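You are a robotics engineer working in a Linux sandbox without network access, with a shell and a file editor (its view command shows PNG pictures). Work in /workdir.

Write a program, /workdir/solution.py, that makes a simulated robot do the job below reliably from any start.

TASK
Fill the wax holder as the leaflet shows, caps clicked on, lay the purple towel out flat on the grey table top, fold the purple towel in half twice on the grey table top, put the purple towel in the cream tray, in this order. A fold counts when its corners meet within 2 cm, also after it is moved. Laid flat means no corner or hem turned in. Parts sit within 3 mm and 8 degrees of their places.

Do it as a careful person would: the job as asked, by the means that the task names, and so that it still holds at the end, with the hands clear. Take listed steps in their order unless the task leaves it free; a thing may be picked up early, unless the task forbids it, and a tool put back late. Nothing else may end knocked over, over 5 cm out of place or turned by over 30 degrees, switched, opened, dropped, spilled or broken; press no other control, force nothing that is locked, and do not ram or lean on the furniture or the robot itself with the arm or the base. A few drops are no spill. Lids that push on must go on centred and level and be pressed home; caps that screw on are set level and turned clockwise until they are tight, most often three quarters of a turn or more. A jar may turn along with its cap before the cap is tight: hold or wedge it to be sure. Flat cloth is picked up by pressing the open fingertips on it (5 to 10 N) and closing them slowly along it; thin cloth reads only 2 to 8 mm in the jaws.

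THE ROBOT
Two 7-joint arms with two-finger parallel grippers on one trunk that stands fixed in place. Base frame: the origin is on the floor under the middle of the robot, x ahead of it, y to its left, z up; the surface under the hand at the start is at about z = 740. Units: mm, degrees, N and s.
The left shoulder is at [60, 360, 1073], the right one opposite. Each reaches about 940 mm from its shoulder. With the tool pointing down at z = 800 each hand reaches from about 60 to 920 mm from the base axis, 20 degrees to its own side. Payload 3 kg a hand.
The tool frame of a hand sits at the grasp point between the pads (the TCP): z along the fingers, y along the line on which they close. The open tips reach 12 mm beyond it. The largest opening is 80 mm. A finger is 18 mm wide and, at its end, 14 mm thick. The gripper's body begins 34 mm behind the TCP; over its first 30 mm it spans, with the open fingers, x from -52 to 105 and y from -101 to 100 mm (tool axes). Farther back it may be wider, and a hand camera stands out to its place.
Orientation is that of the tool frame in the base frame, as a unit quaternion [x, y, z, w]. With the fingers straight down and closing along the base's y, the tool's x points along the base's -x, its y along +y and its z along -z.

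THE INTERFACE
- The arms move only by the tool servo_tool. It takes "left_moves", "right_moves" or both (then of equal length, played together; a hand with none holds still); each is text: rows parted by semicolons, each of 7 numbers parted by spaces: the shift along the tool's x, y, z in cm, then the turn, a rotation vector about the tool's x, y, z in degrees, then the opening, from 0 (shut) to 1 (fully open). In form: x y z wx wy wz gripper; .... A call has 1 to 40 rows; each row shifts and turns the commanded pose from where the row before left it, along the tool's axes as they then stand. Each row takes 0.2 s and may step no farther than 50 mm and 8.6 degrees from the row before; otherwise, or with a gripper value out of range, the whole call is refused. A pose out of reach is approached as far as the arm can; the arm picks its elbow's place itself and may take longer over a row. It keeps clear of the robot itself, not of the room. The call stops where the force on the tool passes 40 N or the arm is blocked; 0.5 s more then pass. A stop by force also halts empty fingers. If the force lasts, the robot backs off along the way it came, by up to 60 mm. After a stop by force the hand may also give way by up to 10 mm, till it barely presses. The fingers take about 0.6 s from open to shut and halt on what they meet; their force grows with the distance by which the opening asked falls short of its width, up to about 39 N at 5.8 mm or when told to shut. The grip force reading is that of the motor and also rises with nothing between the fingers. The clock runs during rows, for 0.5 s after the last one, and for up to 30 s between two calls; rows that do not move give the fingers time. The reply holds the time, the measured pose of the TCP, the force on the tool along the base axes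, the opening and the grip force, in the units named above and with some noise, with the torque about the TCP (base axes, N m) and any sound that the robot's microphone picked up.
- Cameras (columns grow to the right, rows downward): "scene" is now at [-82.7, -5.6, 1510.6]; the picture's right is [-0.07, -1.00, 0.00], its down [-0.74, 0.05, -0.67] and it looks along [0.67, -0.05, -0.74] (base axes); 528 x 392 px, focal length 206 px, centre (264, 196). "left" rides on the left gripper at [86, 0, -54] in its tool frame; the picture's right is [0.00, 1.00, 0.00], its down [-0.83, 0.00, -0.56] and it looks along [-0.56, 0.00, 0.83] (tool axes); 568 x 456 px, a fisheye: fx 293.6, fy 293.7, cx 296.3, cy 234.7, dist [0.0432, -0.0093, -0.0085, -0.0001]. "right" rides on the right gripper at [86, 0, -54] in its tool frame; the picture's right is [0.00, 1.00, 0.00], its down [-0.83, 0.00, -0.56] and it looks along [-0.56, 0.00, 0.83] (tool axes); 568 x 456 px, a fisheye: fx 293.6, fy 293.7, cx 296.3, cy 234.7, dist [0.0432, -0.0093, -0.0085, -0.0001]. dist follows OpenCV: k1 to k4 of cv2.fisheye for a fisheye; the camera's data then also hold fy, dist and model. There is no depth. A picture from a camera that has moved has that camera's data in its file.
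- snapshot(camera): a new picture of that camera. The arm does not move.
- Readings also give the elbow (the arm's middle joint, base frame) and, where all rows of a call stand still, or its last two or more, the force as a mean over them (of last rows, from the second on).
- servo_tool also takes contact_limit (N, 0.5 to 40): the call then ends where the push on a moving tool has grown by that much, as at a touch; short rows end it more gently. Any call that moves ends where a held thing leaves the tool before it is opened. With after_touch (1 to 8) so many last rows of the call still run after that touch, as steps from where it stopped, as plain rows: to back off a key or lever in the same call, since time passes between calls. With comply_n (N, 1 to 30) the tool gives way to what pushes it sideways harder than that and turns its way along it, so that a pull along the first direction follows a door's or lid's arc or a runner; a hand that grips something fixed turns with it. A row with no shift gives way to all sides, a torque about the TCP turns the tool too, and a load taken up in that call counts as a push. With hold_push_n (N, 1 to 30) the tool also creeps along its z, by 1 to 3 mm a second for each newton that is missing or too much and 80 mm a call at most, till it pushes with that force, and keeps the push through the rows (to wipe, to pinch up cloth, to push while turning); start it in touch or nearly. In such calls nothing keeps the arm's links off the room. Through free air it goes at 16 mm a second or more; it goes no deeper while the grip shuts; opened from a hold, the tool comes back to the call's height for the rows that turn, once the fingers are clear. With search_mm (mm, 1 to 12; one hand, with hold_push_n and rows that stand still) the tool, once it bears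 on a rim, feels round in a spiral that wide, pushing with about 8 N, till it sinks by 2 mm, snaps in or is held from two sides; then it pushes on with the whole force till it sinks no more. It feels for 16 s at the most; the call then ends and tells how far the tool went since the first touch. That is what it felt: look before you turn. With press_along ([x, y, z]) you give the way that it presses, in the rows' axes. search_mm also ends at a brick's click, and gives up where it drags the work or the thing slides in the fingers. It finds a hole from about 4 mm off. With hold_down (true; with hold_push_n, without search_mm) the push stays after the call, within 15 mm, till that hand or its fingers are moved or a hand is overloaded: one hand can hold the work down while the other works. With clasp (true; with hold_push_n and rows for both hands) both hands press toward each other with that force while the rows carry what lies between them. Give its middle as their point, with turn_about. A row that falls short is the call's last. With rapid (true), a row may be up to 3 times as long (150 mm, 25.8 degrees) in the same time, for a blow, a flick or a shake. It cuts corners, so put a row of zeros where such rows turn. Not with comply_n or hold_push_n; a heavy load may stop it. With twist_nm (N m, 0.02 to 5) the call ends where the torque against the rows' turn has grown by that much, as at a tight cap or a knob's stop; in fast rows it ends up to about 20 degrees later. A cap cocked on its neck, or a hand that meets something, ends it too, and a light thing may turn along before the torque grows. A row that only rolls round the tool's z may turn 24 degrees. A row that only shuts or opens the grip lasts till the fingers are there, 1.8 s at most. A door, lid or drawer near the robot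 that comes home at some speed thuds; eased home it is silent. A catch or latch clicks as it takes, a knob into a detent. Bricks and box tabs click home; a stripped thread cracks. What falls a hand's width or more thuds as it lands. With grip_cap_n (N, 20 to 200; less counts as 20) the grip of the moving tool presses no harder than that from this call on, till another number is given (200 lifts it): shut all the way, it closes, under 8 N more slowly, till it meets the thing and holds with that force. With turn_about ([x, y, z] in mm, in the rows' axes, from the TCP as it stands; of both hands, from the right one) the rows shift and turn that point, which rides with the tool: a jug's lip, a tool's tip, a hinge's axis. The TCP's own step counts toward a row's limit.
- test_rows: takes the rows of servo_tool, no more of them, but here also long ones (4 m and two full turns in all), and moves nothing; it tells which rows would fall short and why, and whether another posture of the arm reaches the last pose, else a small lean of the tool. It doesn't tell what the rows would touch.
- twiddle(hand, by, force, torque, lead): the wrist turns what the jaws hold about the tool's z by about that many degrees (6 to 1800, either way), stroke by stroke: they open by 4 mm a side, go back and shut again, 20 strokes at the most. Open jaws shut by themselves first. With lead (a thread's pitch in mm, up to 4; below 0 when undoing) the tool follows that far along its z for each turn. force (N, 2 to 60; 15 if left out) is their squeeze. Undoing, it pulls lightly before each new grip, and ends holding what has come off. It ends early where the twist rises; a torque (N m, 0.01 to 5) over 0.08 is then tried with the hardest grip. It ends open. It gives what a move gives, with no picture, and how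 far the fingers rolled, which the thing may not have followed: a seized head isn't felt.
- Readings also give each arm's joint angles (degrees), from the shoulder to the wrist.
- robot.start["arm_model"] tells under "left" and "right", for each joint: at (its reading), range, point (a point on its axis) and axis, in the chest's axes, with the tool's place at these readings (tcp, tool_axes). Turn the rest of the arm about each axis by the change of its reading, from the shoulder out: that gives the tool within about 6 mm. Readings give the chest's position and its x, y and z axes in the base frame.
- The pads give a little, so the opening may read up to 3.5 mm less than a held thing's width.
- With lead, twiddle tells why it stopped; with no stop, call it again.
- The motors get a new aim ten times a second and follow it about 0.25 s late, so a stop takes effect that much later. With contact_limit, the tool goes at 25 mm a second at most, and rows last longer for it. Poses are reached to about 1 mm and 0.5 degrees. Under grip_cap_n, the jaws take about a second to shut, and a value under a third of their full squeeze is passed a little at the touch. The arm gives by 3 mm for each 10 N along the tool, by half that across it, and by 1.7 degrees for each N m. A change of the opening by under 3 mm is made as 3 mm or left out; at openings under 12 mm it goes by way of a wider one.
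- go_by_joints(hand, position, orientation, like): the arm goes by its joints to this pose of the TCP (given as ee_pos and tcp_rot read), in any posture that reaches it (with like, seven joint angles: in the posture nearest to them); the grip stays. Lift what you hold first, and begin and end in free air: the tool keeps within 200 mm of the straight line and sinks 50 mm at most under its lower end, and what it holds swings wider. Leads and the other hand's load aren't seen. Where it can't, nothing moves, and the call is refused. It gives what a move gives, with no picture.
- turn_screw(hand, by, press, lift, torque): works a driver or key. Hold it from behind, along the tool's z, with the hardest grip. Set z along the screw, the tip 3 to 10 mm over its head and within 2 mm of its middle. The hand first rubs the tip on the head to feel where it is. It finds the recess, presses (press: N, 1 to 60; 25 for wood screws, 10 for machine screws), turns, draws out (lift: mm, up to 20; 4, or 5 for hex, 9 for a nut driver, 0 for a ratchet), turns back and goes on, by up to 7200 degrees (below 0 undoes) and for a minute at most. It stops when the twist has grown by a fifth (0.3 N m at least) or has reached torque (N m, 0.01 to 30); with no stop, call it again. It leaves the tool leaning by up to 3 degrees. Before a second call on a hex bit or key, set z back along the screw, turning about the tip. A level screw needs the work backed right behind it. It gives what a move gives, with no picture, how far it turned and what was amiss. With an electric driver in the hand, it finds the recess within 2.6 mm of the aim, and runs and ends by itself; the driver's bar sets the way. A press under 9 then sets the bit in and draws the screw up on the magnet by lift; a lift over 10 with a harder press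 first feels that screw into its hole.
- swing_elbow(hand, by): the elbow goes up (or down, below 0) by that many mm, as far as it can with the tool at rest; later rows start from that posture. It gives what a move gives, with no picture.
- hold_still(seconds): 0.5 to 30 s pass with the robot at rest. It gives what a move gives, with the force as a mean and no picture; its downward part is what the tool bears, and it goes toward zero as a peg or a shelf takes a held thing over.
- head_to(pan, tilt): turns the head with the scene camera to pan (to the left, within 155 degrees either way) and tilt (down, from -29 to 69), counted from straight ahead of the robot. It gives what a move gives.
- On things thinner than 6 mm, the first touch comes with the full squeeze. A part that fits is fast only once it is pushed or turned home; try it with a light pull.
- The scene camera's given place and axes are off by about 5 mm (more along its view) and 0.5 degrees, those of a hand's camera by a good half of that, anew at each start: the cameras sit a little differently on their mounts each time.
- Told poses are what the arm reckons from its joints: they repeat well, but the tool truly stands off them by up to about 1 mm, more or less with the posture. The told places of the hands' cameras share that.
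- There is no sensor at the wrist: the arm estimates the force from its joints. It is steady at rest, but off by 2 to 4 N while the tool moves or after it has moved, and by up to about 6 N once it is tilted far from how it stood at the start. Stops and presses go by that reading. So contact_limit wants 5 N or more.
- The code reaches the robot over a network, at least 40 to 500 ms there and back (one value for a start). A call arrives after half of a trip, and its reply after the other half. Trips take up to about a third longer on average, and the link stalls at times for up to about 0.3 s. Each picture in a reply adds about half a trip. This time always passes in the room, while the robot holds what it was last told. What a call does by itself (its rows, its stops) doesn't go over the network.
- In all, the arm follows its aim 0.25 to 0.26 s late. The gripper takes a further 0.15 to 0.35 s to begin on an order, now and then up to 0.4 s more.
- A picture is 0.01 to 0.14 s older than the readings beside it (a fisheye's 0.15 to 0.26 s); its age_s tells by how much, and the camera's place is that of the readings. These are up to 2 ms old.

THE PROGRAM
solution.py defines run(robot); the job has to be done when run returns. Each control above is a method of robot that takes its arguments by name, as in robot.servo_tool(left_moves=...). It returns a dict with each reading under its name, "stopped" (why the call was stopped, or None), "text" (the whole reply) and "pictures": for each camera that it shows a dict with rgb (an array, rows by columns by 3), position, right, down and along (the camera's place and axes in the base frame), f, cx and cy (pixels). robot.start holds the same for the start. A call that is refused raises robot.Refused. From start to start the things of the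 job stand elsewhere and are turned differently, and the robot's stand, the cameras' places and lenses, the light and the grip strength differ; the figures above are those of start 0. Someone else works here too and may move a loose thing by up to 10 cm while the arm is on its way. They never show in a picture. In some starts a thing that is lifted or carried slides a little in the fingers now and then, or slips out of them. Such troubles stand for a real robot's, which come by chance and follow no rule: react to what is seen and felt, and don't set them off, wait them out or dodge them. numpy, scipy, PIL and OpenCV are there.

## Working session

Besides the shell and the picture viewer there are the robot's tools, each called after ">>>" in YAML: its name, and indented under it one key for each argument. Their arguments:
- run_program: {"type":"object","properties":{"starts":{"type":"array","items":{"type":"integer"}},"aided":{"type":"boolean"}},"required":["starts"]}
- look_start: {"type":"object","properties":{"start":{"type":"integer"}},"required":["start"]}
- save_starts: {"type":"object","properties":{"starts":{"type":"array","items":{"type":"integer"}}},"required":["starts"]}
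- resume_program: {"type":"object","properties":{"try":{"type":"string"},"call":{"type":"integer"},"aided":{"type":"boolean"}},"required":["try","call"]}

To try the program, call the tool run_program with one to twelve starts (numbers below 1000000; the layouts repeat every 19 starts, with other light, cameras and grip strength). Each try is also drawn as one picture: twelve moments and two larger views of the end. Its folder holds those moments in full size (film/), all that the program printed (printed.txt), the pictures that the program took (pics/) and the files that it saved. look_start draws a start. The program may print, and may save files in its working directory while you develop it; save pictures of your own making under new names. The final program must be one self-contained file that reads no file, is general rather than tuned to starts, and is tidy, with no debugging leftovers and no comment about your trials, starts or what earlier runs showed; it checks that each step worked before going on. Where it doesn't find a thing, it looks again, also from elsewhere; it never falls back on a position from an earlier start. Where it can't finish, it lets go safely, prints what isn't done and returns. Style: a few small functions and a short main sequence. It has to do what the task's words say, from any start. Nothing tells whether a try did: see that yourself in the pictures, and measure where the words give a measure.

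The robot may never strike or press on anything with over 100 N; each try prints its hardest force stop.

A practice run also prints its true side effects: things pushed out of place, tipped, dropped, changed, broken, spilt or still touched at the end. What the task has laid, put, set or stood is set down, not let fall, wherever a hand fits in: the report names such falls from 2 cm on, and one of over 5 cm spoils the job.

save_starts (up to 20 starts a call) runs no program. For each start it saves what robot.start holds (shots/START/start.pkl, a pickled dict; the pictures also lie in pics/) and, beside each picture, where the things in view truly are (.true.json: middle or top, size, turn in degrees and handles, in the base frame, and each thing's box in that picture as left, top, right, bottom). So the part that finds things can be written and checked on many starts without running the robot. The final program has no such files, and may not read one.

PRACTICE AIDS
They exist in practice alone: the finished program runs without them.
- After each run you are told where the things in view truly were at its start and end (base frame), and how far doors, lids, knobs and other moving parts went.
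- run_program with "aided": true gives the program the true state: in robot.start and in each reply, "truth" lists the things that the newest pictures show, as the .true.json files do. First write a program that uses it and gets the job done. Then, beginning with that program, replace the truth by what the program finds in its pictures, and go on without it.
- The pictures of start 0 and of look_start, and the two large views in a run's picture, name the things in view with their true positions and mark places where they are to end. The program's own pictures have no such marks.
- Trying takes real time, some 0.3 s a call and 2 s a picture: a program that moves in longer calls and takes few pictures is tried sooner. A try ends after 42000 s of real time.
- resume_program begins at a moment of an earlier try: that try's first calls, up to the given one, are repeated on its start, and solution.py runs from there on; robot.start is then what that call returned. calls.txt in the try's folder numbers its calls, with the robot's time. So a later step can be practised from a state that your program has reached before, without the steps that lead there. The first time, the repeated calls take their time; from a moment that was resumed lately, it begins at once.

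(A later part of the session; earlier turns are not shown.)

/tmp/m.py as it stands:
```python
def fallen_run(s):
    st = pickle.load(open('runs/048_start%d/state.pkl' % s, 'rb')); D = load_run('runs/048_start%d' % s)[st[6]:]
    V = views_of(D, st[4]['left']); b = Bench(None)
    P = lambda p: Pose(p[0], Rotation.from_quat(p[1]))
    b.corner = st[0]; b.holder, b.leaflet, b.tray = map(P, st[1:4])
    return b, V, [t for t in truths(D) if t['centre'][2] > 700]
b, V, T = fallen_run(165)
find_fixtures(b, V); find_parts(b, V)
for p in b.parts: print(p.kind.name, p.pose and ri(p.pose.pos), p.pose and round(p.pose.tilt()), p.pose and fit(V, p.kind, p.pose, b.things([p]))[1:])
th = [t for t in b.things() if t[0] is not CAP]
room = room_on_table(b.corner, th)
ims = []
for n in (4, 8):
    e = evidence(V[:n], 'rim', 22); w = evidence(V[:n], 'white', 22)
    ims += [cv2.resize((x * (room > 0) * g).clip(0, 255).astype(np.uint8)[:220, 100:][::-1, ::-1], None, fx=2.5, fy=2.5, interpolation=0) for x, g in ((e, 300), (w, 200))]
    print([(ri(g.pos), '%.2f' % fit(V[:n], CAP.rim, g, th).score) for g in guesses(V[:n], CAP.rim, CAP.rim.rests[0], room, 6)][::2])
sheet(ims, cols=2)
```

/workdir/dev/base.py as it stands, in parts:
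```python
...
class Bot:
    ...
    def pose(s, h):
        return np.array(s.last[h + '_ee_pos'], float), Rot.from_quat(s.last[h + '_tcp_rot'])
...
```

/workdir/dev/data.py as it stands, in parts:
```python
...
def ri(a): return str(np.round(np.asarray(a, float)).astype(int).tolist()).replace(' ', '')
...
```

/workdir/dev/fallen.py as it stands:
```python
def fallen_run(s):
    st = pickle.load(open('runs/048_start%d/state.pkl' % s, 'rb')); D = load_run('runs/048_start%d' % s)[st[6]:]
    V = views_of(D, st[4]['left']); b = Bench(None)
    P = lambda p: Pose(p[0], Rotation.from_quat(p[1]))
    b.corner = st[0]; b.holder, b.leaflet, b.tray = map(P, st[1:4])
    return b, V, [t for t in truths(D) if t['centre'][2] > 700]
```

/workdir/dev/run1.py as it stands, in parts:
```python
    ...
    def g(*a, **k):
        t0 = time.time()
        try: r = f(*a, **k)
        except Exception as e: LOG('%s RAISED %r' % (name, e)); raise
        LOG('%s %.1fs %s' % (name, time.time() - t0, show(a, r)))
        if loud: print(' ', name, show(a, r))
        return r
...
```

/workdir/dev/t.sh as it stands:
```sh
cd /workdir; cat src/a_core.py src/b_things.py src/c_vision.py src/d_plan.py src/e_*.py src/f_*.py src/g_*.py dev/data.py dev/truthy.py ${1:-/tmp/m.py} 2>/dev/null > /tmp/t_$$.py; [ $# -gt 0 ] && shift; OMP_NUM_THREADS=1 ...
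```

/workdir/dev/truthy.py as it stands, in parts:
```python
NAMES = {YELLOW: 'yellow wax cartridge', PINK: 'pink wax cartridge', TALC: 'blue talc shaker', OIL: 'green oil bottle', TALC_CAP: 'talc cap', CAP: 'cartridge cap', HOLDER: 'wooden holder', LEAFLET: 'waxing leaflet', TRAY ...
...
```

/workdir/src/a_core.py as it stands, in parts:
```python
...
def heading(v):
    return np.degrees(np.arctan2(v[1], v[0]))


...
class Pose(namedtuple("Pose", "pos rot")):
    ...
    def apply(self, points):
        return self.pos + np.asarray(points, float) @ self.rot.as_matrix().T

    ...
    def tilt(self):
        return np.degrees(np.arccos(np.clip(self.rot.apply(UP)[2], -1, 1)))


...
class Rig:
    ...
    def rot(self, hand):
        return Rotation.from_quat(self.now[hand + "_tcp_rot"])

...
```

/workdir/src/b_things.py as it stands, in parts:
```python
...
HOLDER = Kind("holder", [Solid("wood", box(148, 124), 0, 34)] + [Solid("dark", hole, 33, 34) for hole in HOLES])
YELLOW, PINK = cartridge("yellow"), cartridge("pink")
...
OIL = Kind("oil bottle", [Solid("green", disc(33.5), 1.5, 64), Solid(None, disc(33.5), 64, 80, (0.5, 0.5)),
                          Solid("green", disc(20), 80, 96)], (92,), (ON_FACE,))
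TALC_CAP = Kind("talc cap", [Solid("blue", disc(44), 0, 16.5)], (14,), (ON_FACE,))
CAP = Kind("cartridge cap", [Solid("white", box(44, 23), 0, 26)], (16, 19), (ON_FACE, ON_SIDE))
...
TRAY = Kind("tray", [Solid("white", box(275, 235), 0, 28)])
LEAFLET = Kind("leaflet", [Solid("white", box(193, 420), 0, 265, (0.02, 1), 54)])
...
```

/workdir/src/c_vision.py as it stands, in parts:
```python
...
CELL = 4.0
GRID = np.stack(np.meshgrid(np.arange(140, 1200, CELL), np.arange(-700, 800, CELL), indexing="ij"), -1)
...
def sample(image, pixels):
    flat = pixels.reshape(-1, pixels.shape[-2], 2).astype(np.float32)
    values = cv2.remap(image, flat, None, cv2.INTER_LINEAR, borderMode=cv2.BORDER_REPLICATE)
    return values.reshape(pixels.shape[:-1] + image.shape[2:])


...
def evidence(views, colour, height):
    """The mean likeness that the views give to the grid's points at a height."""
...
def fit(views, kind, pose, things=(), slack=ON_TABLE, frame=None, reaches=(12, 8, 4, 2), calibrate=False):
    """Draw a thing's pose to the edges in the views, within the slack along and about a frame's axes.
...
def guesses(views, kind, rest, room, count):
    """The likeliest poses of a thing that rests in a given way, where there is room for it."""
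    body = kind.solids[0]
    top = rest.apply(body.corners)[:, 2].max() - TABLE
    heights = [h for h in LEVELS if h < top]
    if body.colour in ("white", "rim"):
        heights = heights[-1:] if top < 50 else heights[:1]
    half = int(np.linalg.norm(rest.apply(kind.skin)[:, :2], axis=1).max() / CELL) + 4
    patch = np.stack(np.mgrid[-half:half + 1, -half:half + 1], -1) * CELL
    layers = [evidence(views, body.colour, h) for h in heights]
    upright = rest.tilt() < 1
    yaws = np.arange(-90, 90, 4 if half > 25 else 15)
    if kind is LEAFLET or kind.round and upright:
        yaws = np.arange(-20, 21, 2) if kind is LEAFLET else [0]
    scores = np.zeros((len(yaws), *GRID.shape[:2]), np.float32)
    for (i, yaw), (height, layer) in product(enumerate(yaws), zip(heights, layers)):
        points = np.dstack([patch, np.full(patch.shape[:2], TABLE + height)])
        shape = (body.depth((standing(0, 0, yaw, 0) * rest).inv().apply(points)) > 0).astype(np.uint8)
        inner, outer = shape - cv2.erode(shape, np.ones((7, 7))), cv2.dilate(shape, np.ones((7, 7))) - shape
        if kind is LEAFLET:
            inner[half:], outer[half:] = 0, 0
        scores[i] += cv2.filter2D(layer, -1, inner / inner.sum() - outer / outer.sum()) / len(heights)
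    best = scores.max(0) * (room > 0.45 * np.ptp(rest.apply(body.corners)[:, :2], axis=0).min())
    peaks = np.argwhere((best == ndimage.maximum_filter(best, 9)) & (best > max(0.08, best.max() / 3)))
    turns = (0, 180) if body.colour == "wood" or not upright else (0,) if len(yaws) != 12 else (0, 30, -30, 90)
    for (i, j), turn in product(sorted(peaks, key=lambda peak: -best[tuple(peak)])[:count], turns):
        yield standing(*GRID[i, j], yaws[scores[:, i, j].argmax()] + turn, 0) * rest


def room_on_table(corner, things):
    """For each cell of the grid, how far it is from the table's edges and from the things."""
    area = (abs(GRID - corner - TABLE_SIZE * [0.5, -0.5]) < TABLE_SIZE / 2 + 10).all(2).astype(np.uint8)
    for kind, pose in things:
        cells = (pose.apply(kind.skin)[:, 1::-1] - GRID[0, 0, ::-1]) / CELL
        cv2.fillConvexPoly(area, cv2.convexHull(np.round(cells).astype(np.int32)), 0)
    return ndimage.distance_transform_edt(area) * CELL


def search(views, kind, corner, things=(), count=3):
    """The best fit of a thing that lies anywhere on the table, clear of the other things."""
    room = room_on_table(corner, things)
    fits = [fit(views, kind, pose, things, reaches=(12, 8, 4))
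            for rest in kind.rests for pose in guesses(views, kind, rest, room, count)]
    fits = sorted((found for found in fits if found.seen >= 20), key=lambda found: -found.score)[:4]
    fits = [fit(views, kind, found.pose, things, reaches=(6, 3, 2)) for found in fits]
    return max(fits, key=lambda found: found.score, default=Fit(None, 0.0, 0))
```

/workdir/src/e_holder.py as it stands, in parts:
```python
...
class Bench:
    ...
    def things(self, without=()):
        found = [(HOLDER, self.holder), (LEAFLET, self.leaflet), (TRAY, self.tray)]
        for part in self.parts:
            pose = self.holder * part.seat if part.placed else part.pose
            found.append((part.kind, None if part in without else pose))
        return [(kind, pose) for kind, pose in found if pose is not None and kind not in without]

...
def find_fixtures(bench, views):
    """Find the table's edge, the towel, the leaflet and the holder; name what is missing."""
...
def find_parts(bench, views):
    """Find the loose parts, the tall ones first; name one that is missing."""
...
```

View /workdir/dev/a.png

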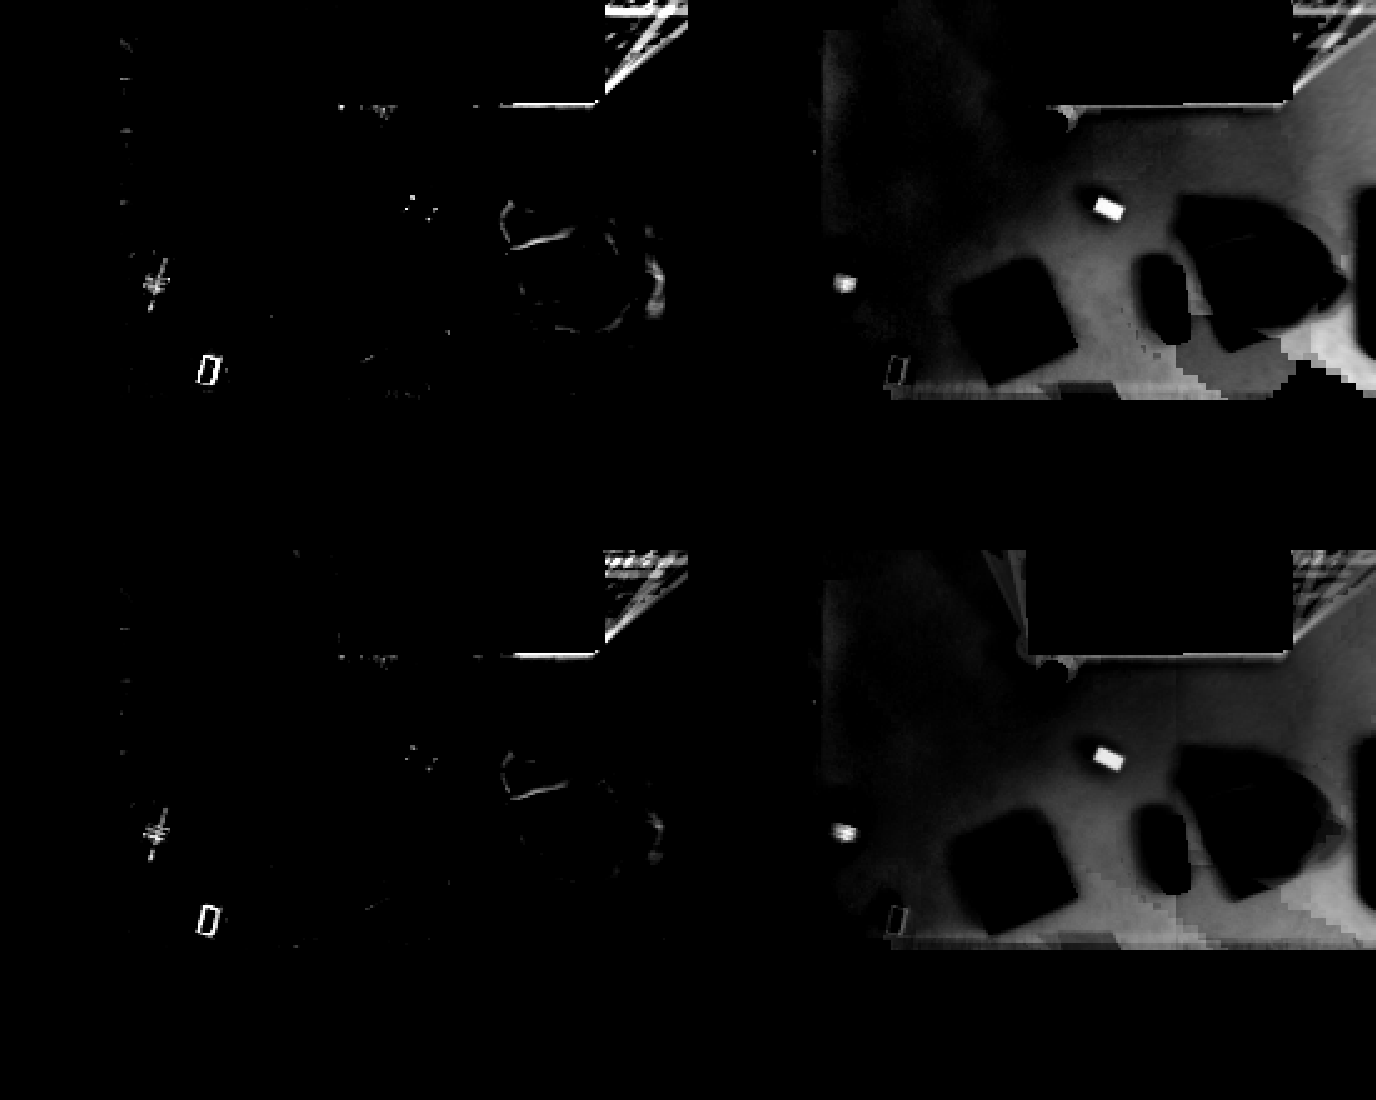

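```bash
cd /workdir && python3 - <<'EOF'
s=open('src/c_vision.py').read()
s=s.replace('''            inner[half:], outer[half:] = 0, 0
''','''            inner[half:], outer[half:] = 0, 0
        if body.colour == "rim":
            inner = cv2.morphologyEx(shape, cv2.MORPH_GRADIENT, np.ones((3, 3)))
            outer += shape - inner
''')
s=s.replace('''    fits = sorted((found for found in fits if found.seen >= 20), key=lambda found: -found.score)[:4]
''','''    fits = [found for found in fits if found.seen >= 20
            and sample(room, (found.pose.apply([kind.middle])[:, 1::-1] - GRID[0, 0, ::-1]) / CELL) > 5]
    fits = sorted(fits, key=lambda found: -found.score)[:4]
''')
s=s.replace("    return ndimage.distance_transform_edt(area) * CELL","    return ndimage.distance_transform_edt(area).astype(np.float32) * CELL")
open('src/c_vision.py','w').write(s)
EOF
cat dev/fallen.py > /tmp/m.py && cat >> /tmp/m.py <<'EOF'
for s in (165, 155, 152, 157, 160, 163):
  b, V8, T = fallen_run(s)
  for n in (4, 8):
    V = V8[:n]; find_fixtures(b, V); find_parts(b, V)
    th = [t for t in b.things() if t[0] is not CAP]
    f = search(V, CAP.rim, b.corner, th); print(s, n, 'rim', f.pose and ri(f.pose.pos), '%.2f' % f.score, f.seen, end=' ')
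    f = search(V, CAP, b.corner, b.things()); print('extra cap', f.pose and ri(f.pose.pos), '%.2f' % f.score, f.seen, end=' ')
    f = search(V, TALC_CAP, b.corner, [t for t in b.things() if t[0] is not TALC_CAP]); print('tcap', f.pose and (ri(f.pose.pos), round(f.pose.tilt())), '%.2f' % f.score, f.seen)
    if s in (165, 155):
        th = [t for t in b.things() if t[0] in (HOLDER, LEAFLET, YELLOW)]; room = room_on_table(b.corner, th)
        print('   oil', [t['yaw'] for t in T if 'oil' in t['name']], [(ri(g.apply(OIL.middle)), round(heading(g.rot.apply([0,0,1]))), '%.2f' % fit(V, OIL, g, th).score) for g in guesses(V, OIL, OIL.rests[1], room, 3)])
EOF
sh dev/t.sh
```

```text
165 4 rim [426,464,766] 0.82 68 extra cap [566,550,740] 0.41 102 tcap None 0.00 0
   oil [74.0] [('[613,532,756]', -30, '0.32'), ('[587,548,756]', 150, '0.32'), ('[541,556,756]', -30, '0.24'), ('[515,572,756]', 150, '0.15')]
165 8 rim [426,464,766] 0.79 136 extra cap [565,543,740] 0.49 170 tcap None 0.00 0
   oil [74.0] [('[588,527,756]', -120, '0.20'), ('[604,553,756]', 60, '0.25'), ('[541,556,756]', -30, '0.23'), ('[515,572,756]', 150, '0.17')]
155 4 rim None 0.00 0 extra cap [689,591,740] 0.49 102 tcap None 0.00 0
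   oil [-62.0] [('[647,576,756]', -150, '0.23'), ('[673,592,756]', 30, '0.30'), ('[712,607,756]', -120, '0.34'), ('[728,633,756]', 60, '0.22')]
155 8 rim [899,-17,766] 0.43 170 extra cap [689,592,740] 0.48 136 tcap ('[507,631,740]', 0) 0.93 296
   oil [-62.0] [('[643,572,756]', -150, '0.20'), ('[669,588,756]', 30, '0.36'), ('[712,607,756]', -120, '0.33'), ('[728,633,756]', 60, '0.23')]
152 4 rim None 0.00 0 extra cap None 0.00 0 tcap ('[658,549,762]', 90) 0.94 222
152 8 rim [417,-323,766] 0.38 68 extra cap [1059,-264,740] 0.00 34 tcap ('[658,549,762]', 90) 0.93 335
157 4 rim [798,-190,766] 0.42 89 extra cap None 0.00 0 tcap ('[799,463,740]', 0) 0.91 253
157 8 rim [798,-190,766] 0.41 191 extra cap [466,-19,752] 0.05 58 tcap ('[799,464,740]', 0) 0.91 470
160 4 rim [1007,-58,766] 0.36 86 extra cap [975,54,762] 0.31 78 tcap ('[640,630,740]', 0) 0.77 175
160 8 rim [1006,-48,766] 0.39 161 extra cap [1005,-104,740] 0.42 116 tcap ('[640,629,740]', 0) 0.80 248
163 4 rim None 0.00 0 extra cap [479,-272,752] 0.34 72 tcap ('[701,364,740]', 0) 0.90 296
163 8 rim [939,-23,766] 0.49 175 extra cap [933,-48,752] 0.30 180 tcap ('[701,364,740]', 0) 0.92 558
```

```bash
cd /workdir && python3 - <<'EOF'
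s=open('src/c_vision.py').read()
s=s.replace('''    layers = [evidence(views, body.colour, h) for h in heights]
    upright = rest.tilt() < 1
''','''    layers, upright = [evidence(views, body.colour, h) for h in heights], rest.tilt() < 1
    if not (upright or kind.hollow):  # its label may lie on top
        layers = [np.maximum(layer, 2 * evidence(views, "white", h).clip(max=1) - 1) for layer, h in zip(layers, heights)]
''')
open('src/c_vision.py','w').write(s)
EOF
cat dev/fallen.py > /tmp/m.py && cat >> /tmp/m.py <<'EOF'
for s in (165, 155, 152, 157, 160, 163):
  b, V8, T = fallen_run(s)
  for n in (4, 8):
    V = V8[:n]; find_fixtures(b, V); find_parts(b, V); out = []
    for t in T:
        kinds = [k for k, n in NAMES.items() if n == t['name']]
        if not kinds or kinds[0] in (HOLDER, LEAFLET, TRAY): continue
        k = kinds[0]; c = [(np.linalg.norm(p.pose.apply(k.middle) - t['centre']), p.pose.tilt() - t.get('tilt', 0), 100 * fit(V, k, p.pose, b.things([p]), reaches=(3, 2)).score) for p in b.parts if p.kind is k and p.pose]
        out.append('%s %s' % (k.name[:8], ri(min(c)) if c else None))
    print(s, n, ' '.join(out))
EOF
sh dev/t.sh
```

```text
165 4 yellow c [1,0,66] oil bott [1,0,67] talc sha [1,0,72] cartridg [426,-180,99] cartridg [0,0,99]
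165 8 yellow c [0,0,65] oil bott [1,0,64] talc sha [1,0,71] cartridg [426,-180,96] cartridg [0,0,96]
155 4 yellow c [1,0,59] oil bott [2,0,67] cartridg [1,0,97] talc cap None
155 8 yellow c [1,0,55] oil bott [2,0,68] cartridg [1,0,98] talc cap [1,0,93]
152 4 yellow c [1,0,74] cartridg [1,0,94] cartridg [1,0,99] talc cap [1,0,94]
152 8 yellow c [1,0,70] cartridg [1,0,94] cartridg [1,0,98] talc cap [1,0,93]
157 4 yellow c [1,0,63] pink car [1,0,84] oil bott None talc sha [1,0,83] cartridg [0,0,98] cartridg [1,0,99] talc cap [1,-180,91]
157 8 yellow c [1,0,66] pink car [1,0,83] oil bott [1,0,66] talc sha [1,0,82] cartridg [0,0,96] cartridg [1,0,98] talc cap [1,-180,91]
160 4 yellow c [1,0,67] oil bott [1,0,66] talc sha [1,0,78] cartridg [2,0,96] cartridg [2,0,94] talc cap [1,-180,78]
160 8 yellow c [1,0,64] oil bott [2,0,60] talc sha [1,0,83] cartridg [2,0,96] cartridg [2,0,93] talc cap [2,-180,81]
163 4 yellow c [1,0,74] pink car [1,0,85] oil bott [0,0,56] talc sha [1,0,68] cartridg [0,0,98] cartridg [1,0,98] talc cap [1,0,90]
163 8 yellow c [1,0,74] pink car [1,0,86] oil bott [1,0,61] talc sha [1,0,72] cartridg [0,0,97] cartridg [1,0,97] talc cap [1,0,92]
```

```bash
cd /workdir; ls; wc -l src/*.py dev/*.py dev/*.sh; cat dev/b.sh; cat src/a_core.py src/b_things.py
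```

```text
dev
pics
runs
shots
solution.py
src
start0
   245 src/a_core.py
   122 src/b_things.py
   264 src/c_vision.py
   124 src/d_plan.py
   408 src/e_holder.py
    86 src/f_sight.py
   276 src/f_towel.py
   168 src/f_wfold.py
    30 src/g_main.py
   104 dev/base.py
   112 dev/cl.py
    30 dev/data.py
    13 dev/drop.py
    17 dev/e1.py
    34 dev/e10.py
    43 dev/e11.py
    45 dev/e12.py
     6 dev/e13.py
     3 dev/e14.py
    16 dev/e15.py
    41 dev/e16.py
   100 dev/e17.py
    21 dev/e18.py
    26 dev/e2.py
    17 dev/e3.py
    29 dev/e4.py
    30 dev/e5.py
    28 dev/e6.py
    24 dev/e7.py
    17 dev/e8.py
    29 dev/e9.py
     6 dev/fallen.py
    50 dev/fl.py
    19 dev/geo.py
    33 dev/hook.py
    12 dev/layouts.py
    19 dev/m1.py
    13 dev/m2.py
    13 dev/m3.py
    16 dev/m4.py
    22 dev/m5.py
    15 dev/main1.py
     3 dev/main2.py
     5 dev/own.py
    31 dev/p1.py
    13 dev/p2.py
    34 dev/run1.py
    16 dev/sheet.py
    12 dev/show.py
    17 dev/sq.py
    14 dev/tips.py
    52 dev/tr.py
    18 dev/truthy.py
    47 dev/tw.py
    18 dev/v1.py
    27 dev/v2.py
    13 dev/v3.py
    26 dev/x1.py
    18 dev/x2.py
    10 dev/x3.py
    12 dev/x4.py
    14 dev/x5.py
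    11 dev/x6.py
     7 dev/x7.py
     9 dev/x8.py
     4 dev/x9.py
     1 dev/b.sh
     2 dev/ov.sh
     1 dev/t.sh
  3161 total
cd /workdir; cat src/a_core.py src/b_things.py src/c_vision.py src/d_plan.py src/e_*.py src/f_*.py src/g_*.py dev/hook.py dev/truthy.py dev/run1.py "$@" 2>/dev/null > solution.py; python3 -c "import solution"
"""Fill the wax holder, then lay the towel flat, fold it twice and put it in the tray.

Lengths are in mm and angles in degrees, in the robot's base frame.
"""
from collections import namedtuple
from contextlib import contextmanager
from functools import lru_cache
from itertools import product

import cv2
import numpy as np
from scipy import ndimage
from scipy.spatial import cKDTree
from scipy.spatial.transform import Rotation

TABLE = 740.0
TABLE_SIZE = np.array([730.0, 1380.0])
ABOVE_PARTS = 884.0
HIGH = 1060.0  # the fingers clear all that stands on the table
UP = np.array([0.0, 0.0, 1.0])
DOWN = Rotation.from_quat([0, 1, 0, 0])
SIDE = {"left": 1, "right": -1}
OTHER = {"left": "right", "right": "left"}
SHOULDER = {hand: np.array([60.0, 360.0 * side, 1073.0]) for hand, side in SIDE.items()}
PLAIN_POSTURE = [0, 0, 0, 130, 0, 55, 0]
LEAST_REACH = 222.0  # from the shoulder to the wrist, with the elbow all but fully bent


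class Failed(Exception):
    """A step that could not be done."""


class Surprise(Exception):
    """Something is not as it was last seen; a fresh look may put it right."""


@contextmanager
def looking_again():
    """Give up the steps in hand at a surprise, and say why."""
    try:
        yield
    except Surprise as surprise:
        print("looking again:", surprise)


# ---------------------------------------------------------------- geometry

def about(axis, angle):
    return Rotation.from_euler(axis, angle, degrees=True)


def facing(yaw=0.0, tilt=0.0, roll=0.0):
    """Fingers down and turned by yaw; tilt swings them away from the camera, roll to the tool's y."""
    return about("z", yaw) * DOWN * about("y", -tilt) * about("x", -roll)


def unit(v):
    return np.asarray(v, float) / (np.linalg.norm(v) + 1e-12)


def at(xy, z):
    return np.array([xy[0], xy[1], z], float)


def heading(v):
    return np.degrees(np.arctan2(v[1], v[0]))


def wrap(angle, period=360.0):
    return (angle + period / 2) % period - period / 2


class Pose(namedtuple("Pose", "pos rot")):
    """A frame: where its origin is and how it is turned."""

    def __mul__(self, other):
        return Pose(self.apply(other.pos), self.rot * other.rot)

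    def apply(self, points):
        return self.pos + np.asarray(points, float) @ self.rot.as_matrix().T

    def inv(self):
        return Pose(-self.rot.inv().apply(self.pos), self.rot.inv())

    def raised(self, by):
        return Pose(self.pos + by * UP, self.rot)

    def tilt(self):
        return np.degrees(np.arccos(np.clip(self.rot.apply(UP)[2], -1, 1)))


def standing(x, y, yaw=0.0, z=TABLE):
    return Pose(np.array([x, y, z], float), about("z", yaw))


def nudge(change):
    """The frame for a shift in mm and a turn in degrees."""
    return Pose(np.array(change[:3], float), Rotation.from_rotvec(change[3:], degrees=True))


def lean_and_yaw(hand, pos, rot):
    """Split an orientation into a lean and the yaw that lies within the wrist's range."""
    axis = rot.apply(UP)
    lean = np.cross(-UP, axis)
    lean *= np.arctan2(np.linalg.norm(lean), -axis[2]) / (np.linalg.norm(lean) + 1e-12)
    yaw = heading((Rotation.from_rotvec(-lean) * rot).apply([-1, 0, 0]))
    middle = heading(pos - SHOULDER[hand]) - 45 * SIDE[hand]
    return lean, middle + wrap(yaw - middle)


# ---------------------------------------------------------------- arms

Way = namedtuple("Way", "pos rot opening", defaults=(None, None, None))


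def wrist_of(hand, tool):
    """Where the wrist is for a pose of the tool, counted from the shoulder."""
    axis, offset = tool.rot.apply(UP), tool.pos - SHOULDER[hand]
    return offset - 207 * axis - 88 * unit(np.cross(axis, np.cross(UP, offset)))


def uncramped(hand, way):
    """A way, shifted away from the shoulder if the elbow can't bend enough for it."""
    wrist = wrist_of(hand, way)
    short = np.sqrt(max(0, LEAST_REACH ** 2 - wrist[2] ** 2)) - np.linalg.norm(wrist[:2])
    return way._replace(pos=way.pos + max(0, short) * unit(at(wrist, 0)))


def path(hand, start, ways, step, turn, least_rows=1):
    """Poses, one for each row, that lead from the start through the ways."""
    poses = [start]
    for way in ways:
        last = poses[-1]
        way = Way(*(old if new is None else new for old, new in zip(last, way)))
        lean, yaw = lean_and_yaw(hand, last.pos, last.rot)
        to_lean, to_yaw = lean_and_yaw(hand, way.pos, way.rot)
        angle = abs(to_yaw - yaw) + np.degrees(np.linalg.norm(to_lean - lean))
        rows = int(np.ceil(max(np.linalg.norm(way.pos - last.pos) / step, angle / turn, least_rows)))
        for s in np.arange(1, rows + 1) / rows:
            rot = Rotation.from_rotvec(lean + s * (to_lean - lean)) * facing(yaw + s * (to_yaw - yaw))
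            poses.append(Way(last.pos + s * (way.pos - last.pos), rot, way.opening))
    return poses[1:]


class Rig:
    """The robot, with its latest readings and the corrections for its hand cameras."""

    def __init__(self, robot):
        self.robot = robot
        self.now = robot.start
        self.opening = {hand: self.width(hand) for hand in SIDE}
        self.mount = {hand: np.zeros(6) for hand in SIDE}

    def pos(self, hand):
        return np.array(self.now[hand + "_ee_pos"], float)

    def rot(self, hand):
        return Rotation.from_quat(self.now[hand + "_tcp_rot"])

    def width(self, hand):
        return self.now[hand + "_grip_width"]

    def holds(self, hand):
        """Whether the jaws were told to shut and have something between them."""
        return self.opening[hand] == 0 and 0.8 < self.width(hand) < 50

    def tool(self, hand):
        return Pose(self.pos(hand), self.rot(hand))

    def heard(self, sound):
        return any(line.startswith("heard") and sound in line for line in self.now["text"].splitlines())

    def wait(self, seconds):
        self.now = self.robot.hold_still(seconds=seconds)

    def look(self, hand):
        self.wait(0.5)
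        picture = self.robot.snapshot(camera=hand)["pictures"][hand]
        return View(picture, self.tool(hand), self.width(hand), self.mount[hand])

    def paths(self, ways, step, turn):
        """For each hand the poses that lead through its ways; the hands arrive at each way together."""
        poses = {hand: [Way(*self.tool(hand), self.opening[hand])] for hand in ways}
        for stops in zip(*ways.values()):
            rows = max(len(path(hand, poses[hand][-1], [stop], step, turn)) for hand, stop in zip(ways, stops))
            for hand, stop in zip(ways, stops):
                poses[hand] += path(hand, poses[hand][-1], [stop], step, turn, rows)
        return {hand: [uncramped(hand, pose) for pose in poses[hand][1:]] for hand in ways}

    def rows(self, hand, poses):
        pos, rot, rows = self.pos(hand), self.rot(hand), []
        for pose in poses:
            shift = rot.inv().apply(pose.pos - pos) / 10
            turn = (rot.inv() * pose.rot).as_rotvec(degrees=True)
            rows.append(" ".join("%.4f" % v for v in (*shift, *turn, np.clip(pose.opening / 80, 0, 1))))
            pos, rot = pose.pos, pose.rot
        return "; ".join(rows)

    def move(self, ways, step=34, turn=8, **limits):
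        """Play the ways of one or both hands; tell whether all of them were reached."""
        goals = self.paths(ways, step, turn)
        for first in range(0, max(map(len, goals.values())), 40):
            part = {hand: poses[first:first + 40] for hand, poses in goals.items()}
            self.now = self.robot.servo_tool(
                **{hand + "_moves": self.rows(hand, part[hand]) for hand in part}, **limits)
            self.opening.update({hand: part[hand][-1].opening for hand in part})
            if self.now["stopped"] or not all(self.near(hand, part[hand][-1]) for hand in part):
                return False
        return True

    def near(self, hand, pose):
        off = (self.rot(hand).inv() * pose.rot).magnitude()
        return np.linalg.norm(self.pos(hand) - pose.pos) < 8 and np.degrees(off) < 4

    def stay(self, hands, opening=None, rows=1, **limits):
        """Rows that stand still, to work the jaws or to press."""
        for hand in hands:
            self.opening[hand] = self.opening[hand] if opening is None else opening
        self.now = self.robot.servo_tool(**{
            hand + "_moves": "; ".join(["0 0 0 0 0 0 %.4f" % min(self.opening[hand] / 80, 1)] * rows)
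            for hand in hands}, **limits)
        return not self.now["stopped"]

    def can(self, hand, ways):
        """Whether the arm could follow the ways from its present posture."""
        rows = self.rows(hand, self.paths({hand: ways}, 400, 90)[hand])
        try:
            return "fall short" not in self.robot.test_rows(**{hand + "_moves": rows})["text"]
        except self.robot.Refused:
            return False

    def wound(self, hand):
        """Whether the elbow has wandered far from its plain posture."""
        return abs(self.now[hand + "_joint angles"][2]) > 30 or self.flipped(hand)

    def flipped(self, hand):
        """Whether the wrist has turned over, which leaves it little room to bend."""
        return abs(self.now[hand + "_joint angles"][4]) > 100

    def unwind(self, hand):
        try:
            self.now = self.robot.go_by_joints(hand=hand, position=self.pos(hand).tolist(), like=PLAIN_POSTURE,
                                               orientation=self.rot(hand).as_quat().tolist())
        except self.robot.Refused:
            pass


# ---------------------------------------------------------------- things

def box(length, width, x=0.0, y=0.0):
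    return np.array([[1, 1], [-1, 1], [-1, -1], [1, -1]]) * [length / 2, width / 2] + [x, y]


def disc(diameter, x=0.0, y=0.0):
    angles = np.radians(np.arange(0, 360, 11.25))
    return np.c_[np.cos(angles), np.sin(angles)] * diameter / 2 + [x, y]


def between(start, end, spacing):
    count = int(np.ceil(np.linalg.norm(end - start) / spacing))
    return start + (np.arange(count)[:, None] + 0.5) / count * (end - start)


class Solid:
    """A convex body of one colour, drawn between an outline at its foot and one at its top."""

    def __init__(self, colour, outline, foot, top, taper=(1, 1), lean=0):
        self.colour, self.outline, self.foot, self.top, self.taper = colour, outline, foot, top, taper
        count, middle = len(outline), outline.mean(0)
        low = np.c_[outline, [foot] * count]
        high = np.c_[middle + (outline - middle) * taper + [lean, 0], [top] * count]
        walls = np.cross(np.roll(low, -1, 0) - low, high - low)
        self.normals = np.r_[walls / np.linalg.norm(walls, axis=1)[:, None], [-UP, UP]]
        self.offsets = (self.normals * np.r_[low, low[:1], high[:1]]).sum(1)
        self.corners = np.r_[low, high]
        edges = [edge for i in range(count) for edge in (
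            (low[i - 1], low[i], (i - 1) % count, count), (high[i - 1], high[i], (i - 1) % count, count + 1),
            (low[i], high[i], (i - 1) % count, i))]
        spacing = max(4, np.ptp(outline) / 50)
        marks = [(point, a, b) for start, end, a, b in edges for point in between(start, end, spacing)]
        self.marks = np.array([mark[0] for mark in marks])
        self.faces = np.array([mark[1:] for mark in marks])

    def shifted(self, by):
        return Solid(self.colour, self.outline + by[:2], self.foot + by[2], self.top + by[2], self.taper)

    def depth(self, points):
        """How far the points lie inside."""
        return (self.offsets - points @ self.normals.T).min(-1)

    def blocks(self, eye, points):
        """Whether the body stands between the eye and each point."""
        rate = (points - eye) @ self.normals.T
        share = (self.offsets - 0.3 - self.normals @ eye) / np.where(abs(rate) < 1e-9, 1e-9, rate)
        return np.where(rate < 0, share, 0).max(1) < np.where(rate > 0, share, 1).min(1).clip(max=1)


class Kind:
    """A sort of thing: its solids, the heights to grip it at and the other ways it may lie."""

    def __init__(self, name, solids, grips=(), falls=()):
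        self.name, self.solids, self.grips = name, solids, grips
        self.hollow, self.in_shade = name.endswith("cap"), self
        self.height = max(solid.top for solid in solids)
        self.round = len(solids[0].outline) > 4
        self.spins = range(0, 360, 15 if self.round else 180)
        self.skin = thinned(np.concatenate([np.r_[s.corners, s.marks, faces_of(s)] for s in solids]))
        self.middle = self.height / 2 * UP
        self.rests = [standing(0, 0)] + [self.resting(rot) for rot in falls]

    def resting(self, rot):
        return Pose(at(-rot.apply(self.solids[0].corners.mean(0)), TABLE - rot.apply(self.skin)[:, 2].min()), rot)


def faces_of(solid):
    """Points spread over the walls of a solid."""
    low, high = np.split(solid.corners, 2)
    rings = [low + s * (high - low) for s in np.linspace(0, 1, int((solid.top - solid.foot) / 14) + 2)]
    return np.concatenate([between(ring[i - 1], ring[i], 14) for ring in rings for i in range(len(ring))])


def thinned(points):
    return points[np.sort(np.unique(np.round(points / 7), axis=0, return_index=True)[1])]


def cartridge(colour):
    solids = [Solid(colour, box(43.4, 22.6), 0.3, 100), Solid("white", box(39.5, 18), 100, 114),
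              Solid(colour, box(34, 11), 114, 120, (1, 0.6))]
    return Kind(colour + " cartridge", solids, (93, 99), (ON_FACE, ON_SIDE))


ON_FACE, ON_SIDE, UPSIDE_DOWN = about("x", 90), about("y", 90), about("x", 180)
HOLES = [box(46.4, 25.4, -36, 32), box(46.4, 25.4, 36, 32), disc(36.4, -36, -26), disc(46.4, 36, -26)]
HOLDER = Kind("holder", [Solid("wood", box(148, 124), 0, 34)] + [Solid("dark", hole, 33, 34) for hole in HOLES])
YELLOW, PINK = cartridge("yellow"), cartridge("pink")
TALC = Kind("talc shaker", [Solid("blue", disc(44), 1.5, 70), Solid("white", disc(37.5), 70, 81)], (60, 66, 83), (ON_FACE,))
OIL = Kind("oil bottle", [Solid("green", disc(33.5), 1.5, 64), Solid(None, disc(33.5), 64, 80, (0.5, 0.5)),
                          Solid("green", disc(20), 80, 96)], (92,), (ON_FACE,))
TALC_CAP = Kind("talc cap", [Solid("blue", disc(44), 0, 16.5)], (14,), (ON_FACE,))
CAP = Kind("cartridge cap", [Solid("white", box(44, 23), 0, 26)], (16, 19), (ON_FACE, ON_SIDE))
CAP.in_shade = Kind("cartridge cap", [Solid("shaded", box(44, 23), 0, 26)])
CAP.rim = Kind("rim", [Solid("rim", box(42.5, 21.5), 0, 26)])
CAP.rim.rests = [CAP.resting(UPSIDE_DOWN)]
TALC_CAP.rim = Kind("rim", [Solid("rim", disc(42.5), 0, 16.5)])
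TRAY = Kind("tray", [Solid("white", box(275, 235), 0, 28)])
LEAFLET = Kind("leaflet", [Solid("white", box(193, 420), 0, 265, (0.02, 1), 54)])

# The leaflet's steps: each part with its place in the holder's frame.
STEPS = [(YELLOW, (-36, 32, 6)), (PINK, (36, 32, 6)), (TALC, (36, -26, 6)), (OIL, (-36, -26, 6)),
         (TALC_CAP, (36, -26, 76)), (CAP, (-36, 32, 106)), (CAP, (36, 32, 106))]

# The hand as boxes (lowest corner, highest corner) in the tool frame: palm, back, camera, wrist.
BODY = np.array([[[-22, -102, -112], [22, 102, -34]], [[-52, -18, -86], [0, 18, -44]],
                 [[0, -22, -100], [106, 22, -37]], [[-55, -90, -230], [55, 90, -104]]], float)


def fingers(opening):
    half = opening / 2
    one = np.array([[[-9, half, -6], [9, half + 14, 12]], [[-11, half + 4, -34], [11, half + 27, -6]]])
    return np.concatenate([one, np.sort(one * [1, -1, 1], axis=1)])


def block(low, high):
    return Solid(None, box(*(high - low)[:2], *(high + low)[:2] / 2), low[2], high[2])


HAND = Kind("hand", [block(low - 8, high + 8) for low, high in BODY])
```

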